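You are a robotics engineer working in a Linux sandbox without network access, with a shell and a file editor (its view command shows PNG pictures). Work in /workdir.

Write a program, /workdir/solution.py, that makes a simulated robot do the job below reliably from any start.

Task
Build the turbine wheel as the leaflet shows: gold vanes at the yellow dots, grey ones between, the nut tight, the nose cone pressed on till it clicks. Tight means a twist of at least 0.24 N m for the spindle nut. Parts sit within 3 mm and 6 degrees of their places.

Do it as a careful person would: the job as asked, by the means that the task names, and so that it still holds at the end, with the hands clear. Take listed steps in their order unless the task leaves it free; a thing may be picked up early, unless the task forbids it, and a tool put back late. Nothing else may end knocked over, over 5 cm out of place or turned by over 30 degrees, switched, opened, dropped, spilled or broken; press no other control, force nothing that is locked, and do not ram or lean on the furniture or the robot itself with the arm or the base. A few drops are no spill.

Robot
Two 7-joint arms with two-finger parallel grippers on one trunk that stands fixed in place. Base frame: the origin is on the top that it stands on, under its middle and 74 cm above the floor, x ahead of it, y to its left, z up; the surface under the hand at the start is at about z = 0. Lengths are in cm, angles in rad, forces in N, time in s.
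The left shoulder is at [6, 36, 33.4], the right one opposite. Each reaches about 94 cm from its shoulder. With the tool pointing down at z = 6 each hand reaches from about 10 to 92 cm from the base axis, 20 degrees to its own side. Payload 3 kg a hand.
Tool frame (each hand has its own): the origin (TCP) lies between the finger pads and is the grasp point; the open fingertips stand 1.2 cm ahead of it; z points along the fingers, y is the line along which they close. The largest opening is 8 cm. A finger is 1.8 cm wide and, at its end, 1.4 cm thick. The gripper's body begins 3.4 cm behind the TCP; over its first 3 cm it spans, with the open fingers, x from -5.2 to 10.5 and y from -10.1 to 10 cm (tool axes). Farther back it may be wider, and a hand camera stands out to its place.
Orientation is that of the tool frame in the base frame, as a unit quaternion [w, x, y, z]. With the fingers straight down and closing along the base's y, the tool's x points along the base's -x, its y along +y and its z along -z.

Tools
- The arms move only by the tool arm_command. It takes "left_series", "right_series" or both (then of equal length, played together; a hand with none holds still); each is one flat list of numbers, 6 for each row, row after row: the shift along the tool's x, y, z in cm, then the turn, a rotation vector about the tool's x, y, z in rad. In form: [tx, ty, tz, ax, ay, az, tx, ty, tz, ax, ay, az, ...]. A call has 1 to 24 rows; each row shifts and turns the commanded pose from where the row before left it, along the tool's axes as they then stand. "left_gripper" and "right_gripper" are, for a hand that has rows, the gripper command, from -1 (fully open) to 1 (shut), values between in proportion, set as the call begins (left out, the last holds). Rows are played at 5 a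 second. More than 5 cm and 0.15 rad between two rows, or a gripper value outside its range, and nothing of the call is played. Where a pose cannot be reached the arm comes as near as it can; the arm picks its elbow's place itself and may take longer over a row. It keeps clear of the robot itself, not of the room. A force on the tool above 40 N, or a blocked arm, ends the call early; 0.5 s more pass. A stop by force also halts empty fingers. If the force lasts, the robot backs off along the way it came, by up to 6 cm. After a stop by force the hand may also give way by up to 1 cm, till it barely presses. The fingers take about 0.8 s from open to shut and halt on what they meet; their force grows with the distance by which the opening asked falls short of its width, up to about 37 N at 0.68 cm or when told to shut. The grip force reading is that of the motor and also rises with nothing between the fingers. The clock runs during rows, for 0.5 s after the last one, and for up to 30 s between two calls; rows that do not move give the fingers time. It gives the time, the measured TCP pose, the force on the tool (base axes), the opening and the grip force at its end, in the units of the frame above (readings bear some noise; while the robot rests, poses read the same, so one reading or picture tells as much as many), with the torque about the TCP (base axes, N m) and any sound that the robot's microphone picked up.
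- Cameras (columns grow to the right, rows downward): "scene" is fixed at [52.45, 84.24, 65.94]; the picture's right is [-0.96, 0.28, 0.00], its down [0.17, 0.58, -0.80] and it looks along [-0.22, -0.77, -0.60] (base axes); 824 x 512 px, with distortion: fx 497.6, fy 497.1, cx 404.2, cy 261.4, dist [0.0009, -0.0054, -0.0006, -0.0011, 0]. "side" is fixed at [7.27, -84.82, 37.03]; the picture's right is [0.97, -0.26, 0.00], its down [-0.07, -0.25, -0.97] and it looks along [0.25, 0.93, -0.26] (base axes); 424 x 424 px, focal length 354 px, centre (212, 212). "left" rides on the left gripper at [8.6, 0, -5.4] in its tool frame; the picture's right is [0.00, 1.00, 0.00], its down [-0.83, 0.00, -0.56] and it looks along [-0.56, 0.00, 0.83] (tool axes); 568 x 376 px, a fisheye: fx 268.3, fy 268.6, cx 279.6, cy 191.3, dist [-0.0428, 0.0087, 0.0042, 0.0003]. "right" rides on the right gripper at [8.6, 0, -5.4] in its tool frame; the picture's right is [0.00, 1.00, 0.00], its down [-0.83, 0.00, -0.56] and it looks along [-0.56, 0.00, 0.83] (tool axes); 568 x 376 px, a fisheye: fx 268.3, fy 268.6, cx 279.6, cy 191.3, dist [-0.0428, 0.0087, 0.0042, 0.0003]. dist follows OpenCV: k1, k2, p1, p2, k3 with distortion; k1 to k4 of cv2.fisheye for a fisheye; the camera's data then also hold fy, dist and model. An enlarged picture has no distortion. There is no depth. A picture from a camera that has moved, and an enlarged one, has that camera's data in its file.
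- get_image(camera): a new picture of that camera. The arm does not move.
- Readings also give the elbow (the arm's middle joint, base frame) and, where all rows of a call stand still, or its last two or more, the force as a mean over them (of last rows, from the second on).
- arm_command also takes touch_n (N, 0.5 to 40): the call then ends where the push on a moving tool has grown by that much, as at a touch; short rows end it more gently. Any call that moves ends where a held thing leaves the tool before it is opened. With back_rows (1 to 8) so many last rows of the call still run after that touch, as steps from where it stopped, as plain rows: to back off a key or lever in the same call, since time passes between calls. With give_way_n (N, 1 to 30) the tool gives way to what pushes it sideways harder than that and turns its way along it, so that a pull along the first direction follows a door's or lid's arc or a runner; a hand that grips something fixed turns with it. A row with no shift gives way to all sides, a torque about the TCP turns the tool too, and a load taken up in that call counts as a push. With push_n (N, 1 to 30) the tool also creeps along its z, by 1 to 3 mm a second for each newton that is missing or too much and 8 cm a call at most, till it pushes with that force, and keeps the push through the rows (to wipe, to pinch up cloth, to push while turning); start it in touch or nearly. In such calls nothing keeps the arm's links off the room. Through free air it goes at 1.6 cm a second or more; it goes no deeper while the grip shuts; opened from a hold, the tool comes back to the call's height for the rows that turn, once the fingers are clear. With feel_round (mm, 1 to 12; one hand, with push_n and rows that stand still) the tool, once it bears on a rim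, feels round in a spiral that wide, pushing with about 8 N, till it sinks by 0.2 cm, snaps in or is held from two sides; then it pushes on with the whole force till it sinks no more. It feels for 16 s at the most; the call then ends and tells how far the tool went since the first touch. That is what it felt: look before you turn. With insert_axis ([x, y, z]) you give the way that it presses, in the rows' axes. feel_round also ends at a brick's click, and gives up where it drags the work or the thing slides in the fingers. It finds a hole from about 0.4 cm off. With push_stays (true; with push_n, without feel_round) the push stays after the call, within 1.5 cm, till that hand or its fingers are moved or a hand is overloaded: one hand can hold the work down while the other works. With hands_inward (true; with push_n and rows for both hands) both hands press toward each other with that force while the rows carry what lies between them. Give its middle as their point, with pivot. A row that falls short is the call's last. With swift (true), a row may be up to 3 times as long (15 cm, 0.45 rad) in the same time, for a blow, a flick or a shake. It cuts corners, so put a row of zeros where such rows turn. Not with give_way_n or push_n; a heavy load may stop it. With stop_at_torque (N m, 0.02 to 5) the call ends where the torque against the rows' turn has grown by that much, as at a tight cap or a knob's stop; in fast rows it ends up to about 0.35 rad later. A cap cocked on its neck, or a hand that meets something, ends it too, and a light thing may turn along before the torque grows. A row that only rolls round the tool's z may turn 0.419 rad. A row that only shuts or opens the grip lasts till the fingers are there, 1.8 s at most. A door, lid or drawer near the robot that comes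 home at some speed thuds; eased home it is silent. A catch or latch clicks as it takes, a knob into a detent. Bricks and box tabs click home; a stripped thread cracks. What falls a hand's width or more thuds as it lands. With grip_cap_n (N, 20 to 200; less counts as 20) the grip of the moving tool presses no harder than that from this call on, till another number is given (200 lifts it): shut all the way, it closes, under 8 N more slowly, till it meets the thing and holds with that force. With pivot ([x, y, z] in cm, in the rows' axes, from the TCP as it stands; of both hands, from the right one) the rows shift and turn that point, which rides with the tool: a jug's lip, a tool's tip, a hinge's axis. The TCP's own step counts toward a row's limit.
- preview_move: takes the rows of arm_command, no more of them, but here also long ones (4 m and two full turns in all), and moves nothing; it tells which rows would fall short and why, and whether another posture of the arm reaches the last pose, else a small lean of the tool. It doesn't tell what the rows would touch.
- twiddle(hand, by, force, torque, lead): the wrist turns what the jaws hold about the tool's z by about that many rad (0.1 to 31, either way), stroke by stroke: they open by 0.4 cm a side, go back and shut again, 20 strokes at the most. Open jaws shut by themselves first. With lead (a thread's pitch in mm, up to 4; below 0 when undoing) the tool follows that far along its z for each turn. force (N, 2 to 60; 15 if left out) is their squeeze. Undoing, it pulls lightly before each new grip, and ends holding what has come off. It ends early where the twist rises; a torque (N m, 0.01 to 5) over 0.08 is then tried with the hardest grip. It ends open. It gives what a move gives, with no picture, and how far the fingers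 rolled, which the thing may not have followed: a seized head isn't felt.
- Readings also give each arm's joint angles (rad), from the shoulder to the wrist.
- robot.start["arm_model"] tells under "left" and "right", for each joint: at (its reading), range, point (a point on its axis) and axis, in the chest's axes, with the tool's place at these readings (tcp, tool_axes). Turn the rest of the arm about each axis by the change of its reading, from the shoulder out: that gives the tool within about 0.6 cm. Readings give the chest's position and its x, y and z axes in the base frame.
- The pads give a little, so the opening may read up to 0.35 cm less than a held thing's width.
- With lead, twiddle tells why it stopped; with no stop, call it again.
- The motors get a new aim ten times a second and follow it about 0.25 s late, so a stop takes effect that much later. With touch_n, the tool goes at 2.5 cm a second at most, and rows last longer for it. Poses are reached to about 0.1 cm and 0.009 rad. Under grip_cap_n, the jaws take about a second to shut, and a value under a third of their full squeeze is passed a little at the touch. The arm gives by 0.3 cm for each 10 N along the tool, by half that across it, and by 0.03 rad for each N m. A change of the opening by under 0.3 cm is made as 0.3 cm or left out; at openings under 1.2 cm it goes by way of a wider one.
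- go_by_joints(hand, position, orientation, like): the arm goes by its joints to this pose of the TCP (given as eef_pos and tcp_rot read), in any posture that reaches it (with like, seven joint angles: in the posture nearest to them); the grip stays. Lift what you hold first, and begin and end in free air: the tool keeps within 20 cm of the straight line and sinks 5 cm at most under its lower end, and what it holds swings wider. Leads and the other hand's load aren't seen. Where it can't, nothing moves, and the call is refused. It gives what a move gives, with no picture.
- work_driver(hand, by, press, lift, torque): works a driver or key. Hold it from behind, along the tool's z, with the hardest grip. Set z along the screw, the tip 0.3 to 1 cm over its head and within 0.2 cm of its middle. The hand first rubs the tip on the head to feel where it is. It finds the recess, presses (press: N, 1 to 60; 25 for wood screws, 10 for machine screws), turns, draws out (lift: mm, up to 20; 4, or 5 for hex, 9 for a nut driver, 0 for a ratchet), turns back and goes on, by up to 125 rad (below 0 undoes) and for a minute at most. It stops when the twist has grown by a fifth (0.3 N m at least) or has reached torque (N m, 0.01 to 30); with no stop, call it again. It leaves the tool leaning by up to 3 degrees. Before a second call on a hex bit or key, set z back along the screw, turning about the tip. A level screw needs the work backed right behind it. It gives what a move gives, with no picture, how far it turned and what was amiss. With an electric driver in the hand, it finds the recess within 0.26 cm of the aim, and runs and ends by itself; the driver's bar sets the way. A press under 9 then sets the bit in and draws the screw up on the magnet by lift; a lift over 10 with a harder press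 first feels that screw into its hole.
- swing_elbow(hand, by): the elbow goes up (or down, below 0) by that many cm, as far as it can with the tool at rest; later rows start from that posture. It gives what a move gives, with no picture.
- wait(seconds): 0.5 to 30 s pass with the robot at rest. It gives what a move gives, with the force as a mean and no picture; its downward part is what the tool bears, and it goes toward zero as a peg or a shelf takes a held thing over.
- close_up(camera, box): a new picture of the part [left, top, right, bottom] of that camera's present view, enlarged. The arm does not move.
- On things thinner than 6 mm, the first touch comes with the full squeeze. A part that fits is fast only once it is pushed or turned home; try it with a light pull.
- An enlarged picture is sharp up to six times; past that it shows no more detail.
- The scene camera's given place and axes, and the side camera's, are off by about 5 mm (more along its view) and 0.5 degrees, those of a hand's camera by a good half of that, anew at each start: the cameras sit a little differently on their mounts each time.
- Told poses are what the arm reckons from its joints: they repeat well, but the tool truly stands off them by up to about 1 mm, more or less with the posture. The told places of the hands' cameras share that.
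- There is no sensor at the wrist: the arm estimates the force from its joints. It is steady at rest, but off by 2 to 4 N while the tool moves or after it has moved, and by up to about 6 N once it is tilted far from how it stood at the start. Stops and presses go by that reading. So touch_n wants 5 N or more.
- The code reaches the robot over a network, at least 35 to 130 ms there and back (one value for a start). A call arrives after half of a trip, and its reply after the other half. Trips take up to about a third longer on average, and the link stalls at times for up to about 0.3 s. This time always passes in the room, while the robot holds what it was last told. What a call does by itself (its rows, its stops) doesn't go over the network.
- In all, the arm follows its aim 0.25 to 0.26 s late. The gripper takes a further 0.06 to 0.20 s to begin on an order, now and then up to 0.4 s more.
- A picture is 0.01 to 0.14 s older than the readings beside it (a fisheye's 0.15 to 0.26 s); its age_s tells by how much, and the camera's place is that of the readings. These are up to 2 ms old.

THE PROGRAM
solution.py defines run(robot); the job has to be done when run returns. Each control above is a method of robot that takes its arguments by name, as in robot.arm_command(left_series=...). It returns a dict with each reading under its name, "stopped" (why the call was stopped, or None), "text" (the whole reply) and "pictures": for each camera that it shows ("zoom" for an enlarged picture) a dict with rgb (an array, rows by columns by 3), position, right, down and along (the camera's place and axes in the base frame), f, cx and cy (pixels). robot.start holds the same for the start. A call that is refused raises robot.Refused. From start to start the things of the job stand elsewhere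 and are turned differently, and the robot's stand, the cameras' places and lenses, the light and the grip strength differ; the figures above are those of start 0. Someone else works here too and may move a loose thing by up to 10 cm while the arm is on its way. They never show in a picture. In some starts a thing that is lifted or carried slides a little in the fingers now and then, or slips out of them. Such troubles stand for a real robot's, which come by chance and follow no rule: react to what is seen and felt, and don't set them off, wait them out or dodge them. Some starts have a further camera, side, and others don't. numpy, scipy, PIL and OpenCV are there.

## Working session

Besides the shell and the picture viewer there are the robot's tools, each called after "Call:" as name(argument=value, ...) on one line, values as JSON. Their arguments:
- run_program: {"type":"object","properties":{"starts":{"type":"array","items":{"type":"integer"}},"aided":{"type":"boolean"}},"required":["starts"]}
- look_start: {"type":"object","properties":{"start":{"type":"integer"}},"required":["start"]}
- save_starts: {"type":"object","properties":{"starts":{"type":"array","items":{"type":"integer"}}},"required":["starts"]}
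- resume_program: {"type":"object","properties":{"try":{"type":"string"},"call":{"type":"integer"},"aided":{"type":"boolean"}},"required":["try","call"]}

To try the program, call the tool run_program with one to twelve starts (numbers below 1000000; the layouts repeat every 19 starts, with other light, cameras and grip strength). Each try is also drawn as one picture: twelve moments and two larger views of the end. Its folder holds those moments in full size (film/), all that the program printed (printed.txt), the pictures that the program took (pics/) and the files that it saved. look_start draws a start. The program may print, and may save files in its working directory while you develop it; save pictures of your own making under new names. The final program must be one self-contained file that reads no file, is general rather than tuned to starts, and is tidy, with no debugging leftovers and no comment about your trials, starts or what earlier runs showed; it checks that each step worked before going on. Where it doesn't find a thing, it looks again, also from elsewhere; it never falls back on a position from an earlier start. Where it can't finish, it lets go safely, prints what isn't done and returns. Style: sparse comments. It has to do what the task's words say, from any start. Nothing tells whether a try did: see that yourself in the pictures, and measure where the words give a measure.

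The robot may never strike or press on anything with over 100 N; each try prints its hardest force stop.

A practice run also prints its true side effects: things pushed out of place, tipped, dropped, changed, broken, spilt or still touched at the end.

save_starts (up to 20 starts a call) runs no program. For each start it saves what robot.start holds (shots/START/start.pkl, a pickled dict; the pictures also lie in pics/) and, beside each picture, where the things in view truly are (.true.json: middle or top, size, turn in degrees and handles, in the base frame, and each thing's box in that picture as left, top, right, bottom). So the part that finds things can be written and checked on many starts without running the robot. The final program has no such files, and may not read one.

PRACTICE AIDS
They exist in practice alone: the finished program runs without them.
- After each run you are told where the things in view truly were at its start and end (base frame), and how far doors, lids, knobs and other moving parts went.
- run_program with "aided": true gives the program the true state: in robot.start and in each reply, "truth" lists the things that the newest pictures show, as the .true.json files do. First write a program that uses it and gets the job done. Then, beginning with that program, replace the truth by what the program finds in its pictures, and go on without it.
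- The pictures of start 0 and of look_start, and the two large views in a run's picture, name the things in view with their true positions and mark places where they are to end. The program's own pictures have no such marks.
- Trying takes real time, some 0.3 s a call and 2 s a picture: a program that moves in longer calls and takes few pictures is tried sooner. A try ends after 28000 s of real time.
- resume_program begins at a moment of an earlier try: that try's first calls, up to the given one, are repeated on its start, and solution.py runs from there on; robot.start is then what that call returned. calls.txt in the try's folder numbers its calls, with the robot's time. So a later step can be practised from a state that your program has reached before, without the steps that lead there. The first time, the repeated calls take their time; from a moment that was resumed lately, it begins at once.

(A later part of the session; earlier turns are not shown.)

View /workdir/runs/027_start0/film.png

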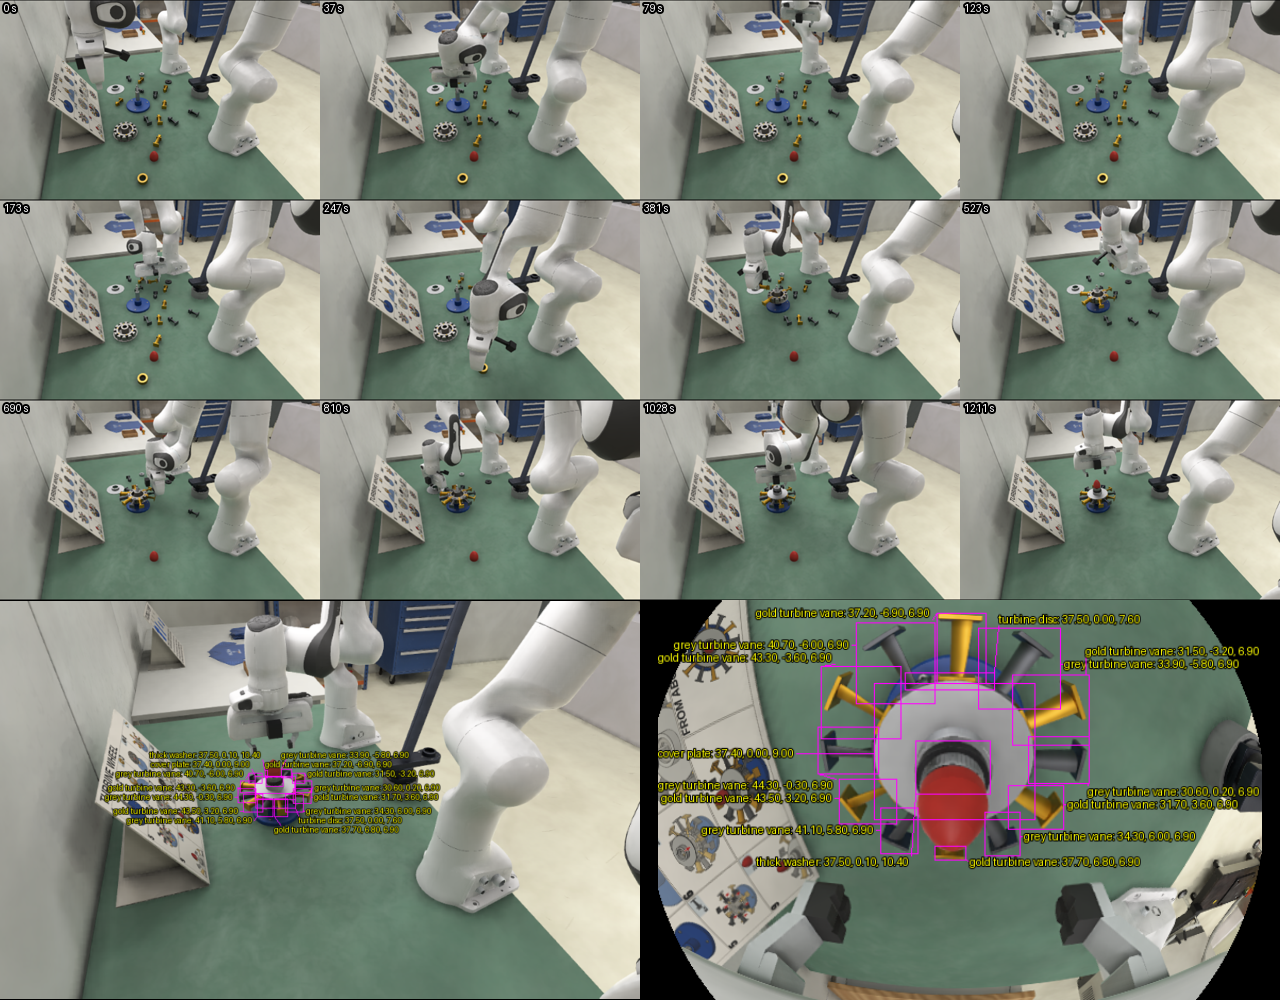

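```bash
cd /workdir; grep -B7 "SETBACK" runs/027_start0/trace.txt | cut -c1-180; sed -n '/== screw_nut/,$p' runs/027_start0/trace.txt | grep -v "go_by\|wait\|## " | cut -c1-210 | sed 's/left_gripper/g/; s/right_gripper/g/; s/arm_com//'
```

```text
   locate sleeve score 0.84 off [-0.02   0.013  0.006  0.    -0.     0.075]
  t=229 l arm_com {} -> [45.66 44.44  9.61] F[1.1 1.1 0.7] M0.05 o=5.1 g=0.0  
  t=230 l arm_com {} -> [45.68 44.44  5.61] F[1.1 0.7 1.6] M0.14 o=5.1 g=0.1  
  t=233 l arm_com {'touch_n': 8} -> [45.72 44.46  1.61] F[0.6 0.1 1.9] M0.18 o=5.1 g=0.2  
  t=234 l arm_com {'left_gripper': 1.0} -> [45.71 44.46  1.61] F[0.7 0.1 1.9] M0.18 o=0.0 g=28.0  
  t=236 l arm_com {'left_gripper': -0.2749999999999999} -> [45.71 44.46  1.61] F[0.7 0.1 1.9] M0.18 o=5.1 g=0.1  
  t=237 l arm_com {} -> [45.64 44.45  9.6 ] F[ 2.4 -0.2  0.3] M0.1 o=5.1 g=0.0  
!! SETBACK the fingers missed the sleeve
== screw_nut ['left'] cpu 65
  t=963 l twiddle {'by': 31, 'force': 15, 'torque': 0.25, 'lead': 1.75} -> [37.5   0.04 12.75] F[-1.  -0.7  1.1] M0.05 o=5.47 g=0.0  
  t=1028 l twiddle {'by': 31, 'force': 15, 'torque': 0.25, 'lead': 1.75} -> [37.47  0.07 12.44] F[ 0.4 -1.4  0.5] M0.2 o=5.44 g=0.0  
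  t=1094 l twiddle {'by': 31, 'force': 15, 'torque': 0.25, 'lead': 1.75} -> [37.56  0.05 12.76] F[0.6 0.5 0.5] M0.15 o=5.44 g=0.0  
  t=1124 l twiddle {'by': 31, 'force': 15, 'torque': 0.25, 'lead': 1.75} -> [37.56  0.03 12.91] F[-0.6  1.4  0. ] M0.09 o=5.44 g=0.2 STOP the twist at the wrist rose to the torque asked for 
  t=1125 l  {} -> [37.59  0.02 12.89] F[0.2 0.3 1. ] M-0.03 o=5.44 g=0.1  
  t=1127 l  {'g': 1.0} -> [37.54  0.04 12.88] F[-1.4 -0.1  0.7] M-0.09 o=3.5 g=37.0  
  t=1128 l  {} -> [37.59  0.   12.96] F[ 2.  -0.7  0.7] M0.28 o=3.54 g=36.9  
  t=1129 l  {'g': -0.08749999999999991} -> [37.58  0.   12.95] F[-0.2 -0.4  0. ] M-0.03 o=4.32 g=0.0  
  t=1130 l  {} -> [37.59  0.02 12.94] F[ 0.4 -0.4  0.6] M0.01 o=4.32 g=0.0  
  t=1132 l  {'g': 1.0} -> [37.53  0.06 12.94] F[-0.8  0.5  0.8] M0.07 o=3.5 g=37.0  
  t=1133 l  {} -> [37.55  0.   12.94] F[-0.9 -0.2  0.4] M0.24 o=3.54 g=37.1  
  t=1134 l  {'g': -0.08749999999999991} -> [37.55  0.   12.93] F[-0.5  0.4  1.7] M-0.02 o=4.32 g=0.0  
  t=1135 l  {} -> [37.63  0.06 12.94] F[ 0.5 -0.6  0.6] M0.0 o=4.32 g=0.1  
  t=1137 l  {'g': 1.0} -> [37.55  0.08 12.89] F[-1.8  2.4  0.9] M0.03 o=3.5 g=36.8  
  t=1138 l  {} -> [37.61  0.01 12.96] F[ 3.2 -0.6  3. ] M0.45 o=3.54 g=36.6  
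  t=1139 l  {'g': -0.08749999999999991} -> [37.58  0.03 12.93] F[-0.6  0.1  0.9] M-0.14 o=4.32 g=0.2  
  t=1140 l  {} -> [37.58  0.06 12.9 ] F[-0.7 -1.1  1.1] M-0.13 o=4.32 g=0.0  
  t=1141 l  {'g': 1.0} -> [37.56  0.06 12.89] F[-1.9  0.2  2. ] M0.14 o=3.5 g=36.7  
  t=1143 l  {} -> [37.61  0.02 12.97] F[-0.1  0.3  4.4] M0.52 o=3.5 g=37.2  
  t=1144 l  {'g': -0.08749999999999991} -> [37.61  0.05 12.9 ] F[0.2 0.7 1.5] M-0.01 o=4.28 g=0.1  
  t=1145 l  {} -> [37.61  0.07 12.95] F[ 0.6 -0.5  2.2] M-0.17 o=4.28 g=0.1  
  t=1146 l  {'g': 1.0} -> [37.56  0.09 12.88] F[-1.5  1.3  1.4] M0.16 o=3.5 g=37.0  
  t=1147 l  {} -> [37.55  0.01 12.98] F[-0.9  1.2  3.8] M0.31 o=3.54 g=37.0  
  t=1148 l  {'g': -0.08749999999999991} -> [37.56  0.03 12.9 ] F[-0.1 -0.2  0.6] M0.04 o=4.28 g=0.1  
  t=1149 l  {} -> [37.62  0.1  12.99] F[-1.1  1.4  1.7] M0.03 o=4.28 g=0.1  
  t=1151 l  {} -> [37.58  0.1  17.54] F[0.4 0.4 0.6] M-0.01 o=4.28 g=0.1  
== inspect ['left', 'nut'] cpu 66
  t=1152 l  {'g': -1.0} -> [37.58  0.02 17.54] F[1.1 0.8 0.8] M-0.02 o=7.99 g=0.0  
 view 83 f=412 tool-aim [ 0.011  0.02   0.016 -0.002  0.     0.003]
   fit stand score 0.69 off [ 0.001 -0.01   0.006  0.     0.001  0.   ]
   locate nut score 0.75 off [-0.034  0.023 -0.019  0.01   0.008 -0.   ]
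== add ['nut'] cpu 66
== add ['nose cone'] cpu 66
== take [('nose cone', 'right', array([38.962, 36.217]), np.float64(0.0))] cpu 66
  t=1155 r  {'g': -0.2250000000000001} -> [ 20.44 -84.4   26.6 ] F[ 0.7 -0.4 -0.3] M0.05 o=4.9 g=0.0  
 view 84 f=856 tool-aim [-0.04   0.004 -0.08   0.002  0.003 -0.002]
   locate nose cone score 0.88 off [ 0.014 -0.024 -0.014  0.     0.001 -0.015]
  t=1170 r  {} -> [38.93 36.24  9.33] F[ 0.9 -0.3 -0.4] M0.07 o=4.9 g=0.0  
  t=1171 r  {} -> [38.99 36.25  5.42] F[ 0.8 -1.8  0.2] M0.18 o=4.9 g=0.1  
  t=1174 r  {'touch_n': 8} -> [38.92 36.2   1.35] F[ 1.9 -0.2 -0.6] M0.19 o=4.9 g=0.1  
  t=1176 r  {'g': 1.0} -> [39.   36.23  1.38] F[ 1.1 -1.2  2.8] M0.12 o=3.5 g=36.8  
  t=1178 r  {} -> [38.94 36.13  9.23] F[ 0.6 -0.3  0.2] M0.12 o=3.5 g=37.3  
== fit_in ['right'] cpu 67
 view 85 f=404 tool-aim [ 0.006 -0.007  0.     0.003 -0.002  0.003]
   fit nose cone score 0.79 off [-0.082  0.017 -0.029 -0.002 -0.007  0.   ]
   locate nose cone score 0.79 off [-0.082  0.016 -0.033 -0.002 -0.01   0.   ]
   fit stand score 0.87 off [-0.012 -0.013  0.005  0.    -0.     0.001]
  t=1183 r  {} -> [37.5  -0.11 17.6 ] F[ 0.9 -0.7 -1.5] M0.03 o=3.5 g=36.5  
  t=1187 r  {'touch_n': 8} -> [37.46 -0.02 14.06] F[ 0.5 -0.8 -0.6] M0.08 o=3.5 g=36.8  
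== press ['right'] cpu 67
  t=1188 r  {} -> [37.49 -0.02 13.92] F[ 0.6 -1.6  0.1] M0.02 o=3.5 g=36.9  
  t=1189 r  {} -> [37.5  -0.01 13.91] F[ 0.3 -1.5  2.7] M0.04 o=3.5 g=36.8  
  t=1190 r  {} -> [37.52  0.   13.91] F[-0.1 -0.8  6.9] M0.04 o=3.5 g=37.6  
  t=1191 r  {} -> [37.51  0.   13.9 ] F[ 1.4 -2.   9.1] M0.03 o=3.5 g=36.9  
  t=1192 r  {} -> [37.52  0.01 13.9 ] F[ 0.5 -3.  14. ] M0.03 o=3.5 g=37.0  
  t=1193 r  {} -> [37.48 -0.02 13.94] F[ 2.   1.  -0.8] M0.02 o=3.5 g=37.6  
  t=1194 r  {'g': -0.08749999999999991} -> [37.48 -0.03 13.93] F[ 1.2 -1.2  0.4] M0.01 o=4.32 g=0.0  
  t=1195 r  {} -> [37.43 -0.06 17.69] F[0.8 0.4 0. ] M-0.14 o=4.32 g=0.1  
== press_tip ['right'] cpu 67
  t=1196 r  {} -> [37.44  0.07 20.41] F[ 0.1 -0.5 -1.3] M-0.04 o=4.32 g=0.1  
  t=1197 r  {'g': 1.0} -> [37.45  0.06 20.4 ] F[ 0.2 -0.2 -1.2] M-0.03 o=0.0 g=25.5  
  t=1200 r  {'touch_n': 8} -> [37.49  0.1  17.97] F[ 0.1 -0.4 -0.3] M0.15 o=0.0 g=24.8  
== press ['right'] cpu 67
  t=1201 r  {} -> [37.48  0.05 17.82] F[ 1.6 -0.3 -0.3] M0.18 o=0.0 g=25.1  
  t=1202 r  {} -> [37.5   0.07 17.74] F[ 0.7 -1.1  2.7] M0.17 o=0.0 g=25.3  
  t=1203 r  {} -> [37.51  0.09 17.73] F[ 0.2 -1.4  5.1] M0.17 o=0.0 g=25.3  
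  t=1204 r  {} -> [37.52  0.14 17.74] F[ 0.  -1.8  9.8] M0.12 o=0.0 g=25.7  
  t=1205 r  {} -> [37.5   0.14 17.74] F[ 0.8 -1.4 11.3] M0.12 o=0.0 g=25.4  
  t=1206 r  {} -> [37.57  0.17 17.72] F[ 0.2 -1.2 14.4] M0.11 o=0.0 g=25.1  
  t=1207 r  {} -> [37.56  0.19 17.71] F[ 1.2 -0.8 16.7] M0.11 o=0.0 g=25.1  
  t=1208 r  {} -> [37.39  0.04 17.82] F[ 1.1 -0.7  0.2] M0.04 o=0.0 g=25.0  
  t=1209 r  {} -> [37.38  0.06 20.54] F[ 1.8 -0.3  0.1] M0.03 o=0.0 g=25.1  
== inspect ['right', 'nose cone'] cpu 67
  t=1210 r  {'g': -1.0} -> [37.4   0.04 20.53] F[ 2.1 -0.7  0.5] M0.03 o=7.99 g=0.0  
 view 86 f=456 tool-aim [-0.018  0.094 -0.18   0.004  0.002  0.   ]
   fit stand score 0.74 off [-0.021 -0.003  0.003  0.    -0.     0.   ]
   locate nose cone score 0.79 off [-0.035 -0.012  0.147  0.006  0.003  0.   ]
== add ['nose cone'] cpu 67
```

```bash
cd /workdir && wc -l src/*.py dev/*.py && cat src/a_geom.py src/b_parts.py
```

```text
   166 src/a_geom.py
   136 src/b_parts.py
    92 src/c_arm.py
    89 src/d_space.py
   210 src/e_vision.py
   210 src/f_hand.py
   132 src/g_bench.py
   366 src/h_job.py
    50 dev/base0.py
    49 dev/exp_base.py
    24 dev/f1.py
    37 dev/f2.py
    51 dev/f3.py
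     8 dev/f4.py
    12 dev/f5.py
    83 dev/fitdev.py
    19 dev/hops.py
    15 dev/hops2.py
    28 dev/lay.py
    26 dev/load.py
    15 dev/mont.py
    19 dev/resume.py
    14 dev/t1.py
    28 dev/t_survey.py
    75 dev/trace.py
    31 dev/util.py
  1985 total
"""Builds the turbine wheel: sleeve, disc, gold vanes, grey vanes, cover, washer, nut, nose cone.

Lengths are in cm. A pose is a 4 x 4 matrix. All looking is done with the hand cameras, by
fitting the edges of a model of each part to enlarged pictures.
"""
from collections import namedtuple
from itertools import product

import cv2
import numpy as np
from scipy.ndimage import binary_fill_holes
from scipy.optimize import least_squares
from scipy.sparse.csgraph import shortest_path
from scipy.spatial.distance import cdist
from scipy.spatial.transform import Rotation

PI = np.pi


def pose(p=(0, 0, 0), turn=(0, 0, 0)):
    T = np.eye(4)
    T[:3, :3] = Rotation.from_rotvec(turn).as_matrix()
    T[:3, 3] = p
    return T


def flat(x, y, z=0.0, yaw=0.0):
    return pose((x, y, z), (0, 0, yaw))


def downward(yaw, pitch=0.0):
    """A tool that points down with its camera side toward yaw, that side lifted by pitch."""
    return flat(0, 0, 0, yaw) @ pose(turn=(PI, 0, 0)) @ pose(turn=(0, pitch, 0))


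def inv(T):
    out = np.eye(4)
    out[:3, :3] = T[:3, :3].T
    out[:3, 3] = -T[:3, :3].T @ T[:3, 3]
    return out


def apply(T, P):
    return np.asarray(P, float) @ T[:3, :3].T + T[:3, 3]


def turn_of(T):
    return Rotation.from_matrix(T[:3, :3]).as_rotvec()


def yaw_of(T):
    return np.arctan2(T[1, 0], T[0, 0])


def tilt_of(T):
    return np.arccos(np.clip(T[2, 2], -1, 1))


def wrap(a, period=2 * PI):
    return (a + period / 2) % period - period / 2


def norm(v):
    return np.linalg.norm(v, axis=-1)


def raised(T, dz):
    return pose((0, 0, dz)) @ T


def polygon(r, n, phase=0.0):
    a = phase + 2 * PI * np.arange(n) / n
    return np.c_[r * np.cos(a), r * np.sin(a)]


def level(points, z):
    return np.c_[points, np.full(len(points), z)]


def rectangle(x0, x1, y0, y1):
    return np.array([[x0, y0], [x1, y0], [x1, y1], [x0, y1]], float)


def along(a, b, gap):
    """Points between a and b about gap apart, and the line's direction at each."""
    a, b = np.array(a, float), np.array(b, float)
    n = max(1, int(round(norm(b - a) / gap)) - 1)
    return a + np.outer((np.arange(n) + 1) / (n + 1), b - a), np.tile((b - a) / norm(b - a), (n, 1))


class Shape:
    """A part's visible edges as sample points, its solids, and points on its skin to keep clear of."""

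    def __init__(self, gap):
        self.gap = gap
        self.points, self.tangents, self.skin = np.zeros((3, 0, 3))
        self.flanks, self.prisms, self.tubes = [], [], []

    def add(self, points, tangents):
        self.points = np.vstack([self.points, points])
        self.tangents = np.vstack([self.tangents, tangents])

    def line(self, a, b):
        self.add(*along(a, b, self.gap))

    def loop(self, corners, z):
        for a, b in zip(corners, np.roll(corners, -1, 0)):
            self.line([*a, z], [*b, z])

    def circle(self, r, z, centre=(0, 0)):
        c = polygon(1, max(12, int(2 * PI * r / self.gap)))
        self.add(level(r * c + centre, z), level(c[:, ::-1] * [-1, 1], 0))

    def prism(self, corners, z0, z1, edges=True):
        ahead = np.roll(corners, -1, 0)
        n = (ahead - corners)[:, ::-1] * [1, -1] / norm(ahead - corners)[:, None]
        self.prisms.append((np.vstack([level(n, 0), [0, 0, 1], [0, 0, -1]]), np.r_[(n * corners).sum(1), z1, -z0]))
        rim = np.vstack([corners] + [along(a, b, 0.7)[0] for a, b in zip(corners, ahead) if norm(b - a) > 1])
        self.skin = np.vstack([self.skin] + [level(rim, z) for z in np.linspace(z0, z1, 2 + int(z1 - z0))])
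        if edges:
            self.loop(corners, z0)
            self.loop(corners, z1)
            for c in corners:
                self.line([*c, z0], [*c, z1])

    def tube(self, bore, r, z0, z1, rims=(0, 1), top=None):
        """A turned solid of radius r, tapering to the radius top if that is given."""
        top = top or r
        self.tubes.append((bore, top, z0, z1))
        for radius, z in np.linspace((r, z0), (top, z1), 2 + int(z1 - z0)):
            self.skin = np.vstack([self.skin, level(polygon(radius, 3 + int(8 * radius)), z)])
        for i in rims:
            self.circle((r, top)[i], (z0, z1)[i])
        if z1 - z0 > 0.5:
            self.flanks.append((r, z0, top, z1))

    def hides(self, P, eye, margin=-0.004):
        """Which of the points P lie behind a solid, seen from eye (both in the part's frame)."""
        D = eye - P
        t0 = 0.04 / norm(D)
        hidden = np.zeros(len(P), bool)
        with np.errstate(divide='ignore', invalid='ignore'):
            for A, b in self.prisms:
                slope, room = D @ A.T + 1e-12, b + margin - P @ A.T
                t = room / slope
                enter = np.maximum(np.where(slope < 0, t, -np.inf).max(1), t0)
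                hidden |= enter < np.minimum(np.where(slope > 0, t, np.inf).min(1), 1)
            for bore, r, z0, z1 in self.tubes:
                ta, tb = (z0 - margin - P[:, 2]) / D[:, 2], (z1 + margin - P[:, 2]) / D[:, 2]
                lo, hi = np.maximum(np.minimum(ta, tb), t0), np.minimum(np.maximum(ta, tb), 1)
                mid = np.clip(-(P[:, :2] * D[:, :2]).sum(1) / ((D[:, :2] ** 2).sum(1) + 1e-12), lo, hi)
                near, first, last = (norm(P[:, :2] + t[:, None] * D[:, :2]) for t in (mid, lo, hi))
                hidden |= (lo < hi) & (near < r + margin) & (np.maximum(first, last) > bore - margin)
        return hidden

    def visible(self, eye):
        parts = [(self.points, self.tangents)]
        rho, phi = np.hypot(eye[0], eye[1]), np.arctan2(eye[1], eye[0])
        for r0, z0, r1, z1 in self.flanks:
            c = (r0 + (r1 - r0) / (z1 - z0) * (eye[2] - z0)) / max(rho, 1e-6)
            for a in (phi + np.arccos(c), phi - np.arccos(c)) if abs(c) < 1 else ():
                u = np.array([np.cos(a), np.sin(a)])
                parts.append(along([*(r0 * u), z0], [*(r1 * u), z1], self.gap))
        P, T = np.vstack([p for p, _ in parts]), np.vstack([t for _, t in parts])
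        keep = ~self.hides(P, eye)
        return P[keep], T[keep]


def stand_shape():
    s = Shape(0.25)
    s.tube(0, 6.49, 0, 1.04)
    s.tube(0, 1.875, 1.04, 3.97)
    s.prism(polygon(1.09, 6), 3.97, 9.28)
    s.tube(0, 0.595, 9.5, 12.45, rims=())
    s.tube(0, 0.4, 12.6, 13.55, rims=())
    for screw in polygon(5.21, 3, PI):
        s.circle(0.168, 1.52, screw)
    return s


def ring_shape(bore, r, height):
    s = Shape(0.16)
    s.tube(bore, r, 0, height)
    s.circle(bore + 0.1, height)
    s.circle(bore + 0.1, 0)
    return s


def disc_shape():
    s = Shape(0.25)
    s.tube(0, 5.59, 0, 0.3)
    s.tube(1.0, 1.69, 0.3, 4.12, rims=(1,))
    s.loop(polygon(1.13, 6, PI / 6), 4.12)
    s.loop(polygon(3.31, 12, PI / 12), 2.53)
    s.loop(polygon(4.10, 12, PI / 12), 2.53)
    s.tubes.append((3.25, 3.96, 0.3, 2.53))
    s.skin = np.vstack([s.skin, level(polygon(3.3, 24), 2.53)])
    for dot in polygon(3.61, 6):
        s.circle(0.325, 2.53, dot)
    for k in range(12):
        turn = flat(0, 0, 0, (2 * k + 1) * PI / 12)[:2, :2].T
        foot = np.array([[4.095, -0.385], [5.107, -0.99], [5.2, 0], [5.107, 0.99], [4.095, 0.385]]) @ turn
        s.prism(foot, 0.3, 2.39, edges=False)
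        s.loop(np.array([[4.192, -0.33], [5.026, -0.826], [5.11, 0], [5.026, 0.826], [4.192, 0.33]]) @ turn, 2.53)
        for i in (1, 3):
            s.line([*foot[i], 0.3], [*foot[i], 2.39])
    return s


def vane_shape():
    s = Shape(0.2)
    s.prism(np.array([[-2.73, -0.636], [-1.515, -0.31], [-1.515, 0.31], [-2.73, 0.636]]), 0.03, 2.17)
    s.prism(rectangle(-1.515, -1.25, -1.145, 1.145), 0.03, 2.17)
    s.prism(np.array([[-1.25, -0.45], [2.44, -0.65], [2.44, 0.65], [-1.25, 0.45]]), 0.2, 2.0, edges=False)
    s.prism(rectangle(2.44, 2.75, -1.3, 1.3), 0.03, 2.17)
    return s


def cover_shape():
    s = Shape(0.25)
    s.tube(1.78, 5.4, 0, 0.3, rims=(1,))
    s.tube(1.78, 2.4, 0.3, 1.9)
    s.circle(1.78, 1.9)
    return s


def cone_shape():
    s = Shape(0.14)
    s.tube(0, 1.8, 0, 1.2, rims=(0,))
    s.tube(0, 1.8, 1.2, 2.35, rims=(), top=1.49)
    s.tube(0, 1.49, 2.35, 3.45, rims=(), top=0.88)
    s.tube(0, 0.88, 3.45, 4.15, rims=(1,), top=0.28)
    return s


Grip = namedtuple('Grip', 'tool width')
LEANS = (0, 0.3, -0.3, 0.55, -0.5, 0.75, 0.9)


def grip(x, z, width, yaw=0.0, pitch=0.0):
    """The tool's pose in a part's frame, with the fingertips kept off the table."""
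    z = max(z, 1.2 * np.cos(pitch) + 0.95 * abs(np.sin(pitch)) + 0.17)
    return Grip(pose((x, 0, z)) @ downward(yaw, pitch), width)


class Kind:
    """A kind of part. Its frame has z up along the spindle and the origin on its underside.

    seats are its places in the frame of its host, spins the turns that leave it looking the same,
    grips the holds to build with and spare_grips those that only serve to move it.
    """

    def __init__(self, name, colour, shape, host=None, seats=(), grips=(), spare_grips=(), spins=12, turns=(0,)):
        self.name, self.colour, self.shape, self.host, self.seats = name, colour, shape, host, seats
        self.grips, self.spare_grips, self.turns = grips, spare_grips, turns
        self.spins = [flat(0, 0, 0, 2 * PI * k / spins) for k in range(spins)]
        self.low, self.high = shape.skin.min(0), shape.skin.max(0)
        self.middle = np.array([0, 0, self.high[2] / 2])
        self.radius = norm(shape.skin - self.middle).max()
        self.body = np.random.default_rng(0).uniform(self.low, self.high, (600, 3))
        self.outlines = {}


def round_kind(name, colour, shape, host, seat, height, width, **more):
    grips = [grip(0, height, width, pitch=pitch) for pitch in LEANS]
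    return Kind(name, colour, shape, host, [seat], grips[:1], grips, **more)


def vane_kind(colour, first):
    seats = [flat(0, 0, 0, k * PI / 6) @ pose((6.85, 0, 0.3)) for k in range(first, 12, 2)]
    grips = [grip(2.85, 2.0, 2.6, pitch=pitch) for pitch in (0, -0.2, 0.2)]
    holds = [(2.6, 1.4, 2.6, 0), (-1.4, 1.4, 2.3, 0)] + [(0, 1.4, 5.65, PI / 2 + skew) for skew in (0, 0.3, -0.3)]
    spare = [grip(x, z, width, yaw + turn, pitch) for pitch in LEANS for x, z, width, yaw in holds for turn in (0, PI)]
    return Kind(colour + ' vane', colour, VANE, DISC, seats, grips, spare, spins=1, turns=(0, PI))


VANE = vane_shape()
STAND = Kind('stand', 'blue', stand_shape(), turns=np.arange(12) * PI / 18)
SLEEVE = round_kind('sleeve', 'gold', ring_shape(1.145, 1.885, 1.6), STAND, flat(0, 0, 4.0), 1.6, 3.8)
DISC = round_kind('disc', 'grey', disc_shape(), STAND, flat(0, 0, 5.6, PI / 6), 4.2, 3.4,
                  spins=6, turns=np.arange(8) * PI / 24)
GOLD, GREY = vane_kind('gold', 0), vane_kind('grey', 1)
COVER = round_kind('cover plate', 'grey', cover_shape(), DISC, flat(0, 0, 2.53), 1.8, 4.8)
WASHER = round_kind('washer', 'grey', ring_shape(0.64, 2.2, 0.9), STAND, flat(0, 0, 10.0), 1.35, 4.4)
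NUT = round_kind('nut', 'grey', ring_shape(0.63, 1.78, 1.42), STAND, flat(0, 0, 10.9), 1.35, 3.6)
CONE = round_kind('nose cone', 'red', cone_shape(), STAND, flat(0, 0, 12.4), 1.35, 3.6)
ORDER = (SLEEVE, DISC, GOLD, GREY, COVER, WASHER, NUT, CONE)

SPINDLE_TIP, PITCH_MM, TIGHT = 13.6, 1.75, 0.24
# The lowest height of the TCP at which a part is let go: the palm, the cover and the thread set the limits.
LET_GO = {SLEEVE: 10.5, DISC: 10.5, COVER: 10.5, WASHER: 11.5, NUT: 13.35, CONE: 14.0}
# A vane hangs outward in its slot till the cover is clamped on it.
DROOP = pose((-1.25, 0, 0)) @ pose(turn=(0, 0.09, 0)) @ pose((1.25, 0, 0))


class Thing:
    def __init__(self, kind, place):
        self.kind, self.place = kind, place

    @property
    def middle(self):
        return apply(self.place, self.kind.middle)
```

```bash
cd /workdir && cat src/c_arm.py src/d_space.py
```

```text
def signed_angle(a, b, axis):
    return np.arctan2((np.cross(a, b) * axis).sum(-1), (a * b).sum(-1))


def spun(v, axis, a):
    """v turned by a about an axis that is square to it."""
    return v * np.cos(a)[..., None] + np.cross(axis, v) * np.sin(a)[..., None]


class Arm:
    """Closed-form kinematics of one arm, in the joint angles that the robot reports."""
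    UPPER, FORE, CRANK, WRIST, TOOL = 31.6, 38.4, 8.25, 8.8, 20.7

    def __init__(self, name, start):
        model = start['arm_model'][name]
        self.name = name
        self.shoulder = np.add(model['point'][0], start['chest position'])
        self.side = np.sign(self.shoulder[1])
        self.limits = np.array(model['range'])
        self.sign = np.array([-self.side, 1, -self.side, 1, -self.side, 1, -self.side])

    def frames(self, q):
        """Tool pose, and the points and axes of the links, for any array of postures."""
        q = np.moveaxis(np.asarray(q, float) * self.sign, -1, 0)
        up = np.zeros(q.shape[1:] + (3,)) + [0, 0, 1]
        a2 = spun(np.array([0, 1.0, 0]), up, q[0])
        upper = spun(up, a2, q[1])
        a4 = spun(a2, upper, q[2])
        fore = spun(upper, a4, q[3])
        a6 = spun(a4, fore, q[4])
        z = spun(fore, a6, q[5])
        out = np.cross(z, a6)
        elbow = self.shoulder + self.UPPER * upper + self.CRANK * np.cross(a4, upper)
        wrist = elbow - self.CRANK * np.cross(a4, fore) + self.FORE * fore
        y = spun(a6, z, q[6])
        T = np.zeros(q.shape[1:] + (4, 4))
        T[..., :3, :] = np.stack([np.cross(y, z), y, z, wrist + self.WRIST * out + self.TOOL * z], -1)
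        T[..., 3, 3] = 1
        return T, dict(a2=a2, upper=upper, a4=a4, elbow=elbow, fore=fore, wrist=wrist, a6=a6, out=out)

    def tool(self, q):
        return self.frames(q)[0]

    def postures(self, T, q7):
        """All postures within the joint limits that reach T with one of the wrist rolls q7."""
        q7 = np.tile(q7, 4)
        bend, flip = np.repeat([[1, -1, 1, -1], [1, 1, -1, -1]], len(q7) // 4, 1)
        z, up = T[:3, 2], np.array([0, 0, 1.0])
        a6 = spun(T[:3, 1], z, -q7 * self.sign[6])
        out = np.cross(z, a6)
        w = T[:3, 3] - self.TOOL * z - self.WRIST * out - self.shoulder
        d = norm(w)
        la, lb = np.hypot(self.UPPER, self.CRANK), np.hypot(self.FORE, self.CRANK)
        ka, kb = np.arctan2(self.CRANK, self.UPPER), np.arctan2(self.CRANK, self.FORE)
        with np.errstate(invalid='ignore', divide='ignore'):
            q4 = PI + ka + kb - np.arccos((la ** 2 + lb ** 2 - d ** 2) / (2 * la * lb))
            lean = np.arccos((lb ** 2 + d ** 2 - la ** 2) / (2 * lb * d)) + kb
            wo, wz = (w * out).sum(1), w @ z
            phi = np.arctan2(wz, wo) + bend * np.arccos(d * np.cos(lean) / np.hypot(wo, wz))
            fore = out * np.cos(phi)[:, None] + z * np.sin(phi)[:, None]
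            a4 = np.cross(w, fore)
            a4 /= norm(a4)[:, None]
            upper = spun(fore, a4, -q4)
            a2 = np.cross(up, upper) * flip[:, None]
            a2 /= norm(a2)[:, None]
            q = np.c_[np.arctan2(-a2[:, 0], a2[:, 1]), signed_angle(up, upper, a2), signed_angle(a2, a4, upper), q4,
                      signed_angle(a4, a6, fore), wrap(signed_angle(fore, z, a6) - 1.3) + 1.3, q7 * self.sign[6]]
        q *= self.sign
        return q[self.slack(q) > 0]

    def slack(self, q):
        return np.minimum(q - self.limits[:, 0], self.limits[:, 1] - q).min(-1)

    def strain(self, q):
        """How unnatural a posture is, or how near a joint's end."""
        return np.abs(q) @ [0.15, 0, 0.5, 0, 0.3, 0, 0] + 6 * np.maximum(0.35 - self.slack(q), 0)

    def balls(self, q):
        """Balls (x, y, z, r) round the links: shoulder and upper arm, elbow, forearm and wrist, hand."""
        T, f = self.frames(q)
        x, y, z, tcp = np.moveaxis(T[..., :3, :], -1, 0)
        shoulder, elbow, wrist = self.shoulder, f['elbow'], f['wrist']
        centres = [shoulder + 7 * f['a2'], shoulder - 7 * f['a2'], shoulder + 11 * f['upper'],
                   shoulder + 21 * f['upper'], elbow + 5.5 * f['a4'], elbow - 5.5 * f['a4'],
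                   wrist - 26 * f['fore'], wrist - 17 * f['fore'] + 4 * f['a6'], wrist - 9 * f['fore'] + 7 * f['a6'],
                   wrist + 7.5 * f['a6'], wrist, tcp - 22 * z, tcp - 15 * z,
                   tcp - 7 * z + 7 * y, tcp - 7 * z - 7 * y, tcp - 7 * z + 8 * x, tcp - 2 * z]
        radii = [6.2, 6.2, 6.2, 6.2, 6, 6, 6, 5, 4.5, 5.5, 5.5, 5.5, 5, 4, 4, 3, 4]
        centres = np.stack(centres, -2)
        return np.concatenate([centres, np.broadcast_to(radii, centres.shape[:-1])[..., None]], -1)


def finger_boxes(opening):
    """Boxes (x0, y0, z0, x1, y1, z1) round the fingers, in the tool frame."""
    one = np.array([[-0.95, 0, -0.6, 0.95, 1.45, 1.2], [-1, 0.4, -1.3, 1, 2, -0.1], [-1.1, 0.9, -3.4, 1.1, 2.7, -1]])
    one[:, [1, 4]] += opening / 2
    return np.vstack([one, one[:, [0, 4, 2, 3, 1, 5]] * [1, -1, 1, 1, -1, 1]])


HAND_BOXES = np.array([[-1.7, -10.4, -5, 1.7, 10.4, -3.4], [-3, -10.4, -11, 3, 10.4, -5],
                       [-5.3, -1.8, -8.3, -2.5, 1.8, -4.6], [6.9, -1.4, -8.6, 10.8, 1.4, -4.6],
                       [2.5, -0.9, -10, 7, 0.9, -6.5], [-4.5, -9.2, -17, 4.5, 4.5, -11]])
CORNERS = np.array(list(product((0, 3), (1, 4), (2, 5))))


def hand_boxes(opening, load=None):
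    """Boxes round the whole hand, and round what it holds (a Thing placed in the tool frame)."""
    boxes = [finger_boxes(opening), HAND_BOXES]
    if load:
        skin = apply(load.place, load.kind.shape.skin)
        boxes.append(np.r_[skin.min(0), skin.max(0)])
    return np.vstack(boxes)


def box_gap(T, boxes, balls, far=3.0):
    """Least gap, up to far, between the boxes at any of the tool poses T and the balls."""
    T = T.reshape(-1, 4, 4)
    balls = balls[cdist(balls[:, :3], T[:, :3, 3]).min(1) < 24 + balls[:, 3]]
    local = (balls[:, :3] - T[:, None, :3, 3]) @ T[:, :3, :3]
    pad = balls[:, 3:] + far
    near = ((local > boxes[:, :3].min(0) - pad) & (local < boxes[:, 3:].max(0) + pad)).all(-1)
    p = local[near][:, None]
    d = np.maximum(boxes[:, :3] - p, p - boxes[:, 3:])
    gaps = (norm(np.maximum(d, 0)) + np.minimum(d.max(-1), 0)).min(1) - balls[np.nonzero(near)[1], 3]
    return gaps.min(initial=far)


def ball_gap(sets, balls):
    """Least gap between each set of balls and the other balls."""
    own = sets.reshape(-1, 4)
    gaps = (cdist(own[:, :3], balls[:, :3]) - balls[:, 3]).min(1, initial=99) - own[:, 3]
    return gaps.reshape(sets.shape[:-1]).min(-1)


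def in_the_way(a, b, balls):
    s = np.clip((balls[:, :3] - a) @ (b - a) / norm(b - a) ** 2, 0, 1)
    return (norm(a + np.outer(s, b - a) - balls[:, :3]) < balls[:, 3]).any()


class Room:
    """What is known to stand where. The balls round the robot's body include the gap that it keeps from itself."""
    LEAFLET = (42, 16, 26)
    MAST = [[-2, 0, 3, 5.5], [-2, 4, 11, 4.5], [-2, -4, 11, 4.5], [-4, 0, 19, 4], [-6, 0, 26, 4], [-9, 0, 34, 4]]
    COLUMN = [[-8, 0, 2, 11], [0, 0, 0, 10.5], [0, 0, 6.5, 10.5], [0, 0, 14, 8], [0, 0, 20, 8], [0, 0, 27, 8],
              [0, 0, 33.4, 8]]

    def __init__(self, shoulders):
        self.body = np.vstack([self.MAST] + [np.add(self.COLUMN, [x, y, 0, 0]) for x, y, _ in shoulders])
        self.built, self.loose = [], []
        self.leaflet = np.zeros((0, 4))
        self.floor, self.wall = self.LEAFLET[2], 64.0

    def set_leaflet(self, foot):
        """foot: the middle of its lower edge, x pointing the way it leans."""
        width, lean, height = self.LEAFLET
        sheet = [[0.8 + s * lean, y, s * height] for s in np.linspace(0, 1, 16) for y in np.linspace(-width / 2, width / 2, 22)]
        self.leaflet = level(apply(foot, sheet), 1.5)
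        self.floor, self.wall = 0.0, foot[0, 3] + lean + 2

    def scenery(self, without=None):
        skins = [apply(t.place, t.kind.shape.skin) for t in self.built + self.loose if t is not without]
        return np.vstack([self.leaflet] + [level(skin, 0.0) for skin in skins])

    def hand_gap(self, T, boxes, scenery):
        """The hand's gap from the table, the wall and the things on the table."""
        T = T.reshape(-1, 4, 4)
        corners = boxes[:, CORNERS].reshape(-1, 3) @ T[:, :3, :3].transpose(0, 2, 1) + T[:, None, :3, 3]
        scenery = scenery[scenery[:, 2] + scenery[:, 3] > corners[..., 2].min() - 3]
        return min(corners[..., 2].min() - self.floor + 0.15, self.wall - corners[..., 0].max(), box_gap(T, boxes, scenery))

    def link_gap(self, arm, q):
        """For each posture, the gap that the links keep beyond what they need."""
        balls = arm.balls(q)
        links = balls[..., 4:13, :]
        tall = np.vstack([self.leaflet[::3]] + [[*t.middle[:2], 9, 8] for t in self.built[:1]])
        own = norm(balls[..., :4, None, :3] - balls[..., None, 9:, :3]) - balls[..., :4, None, 3] - balls[..., None, 9:, 3]
        return np.min([ball_gap(links, self.body), ball_gap(links, tall) - 2.5, own.min((-1, -2)) - 1,
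                       (links[..., 2] - links[..., 3]).min(-1) - self.floor - 3,
                       self.wall - (links[..., 0] + links[..., 3]).max(-1)], 0)
```

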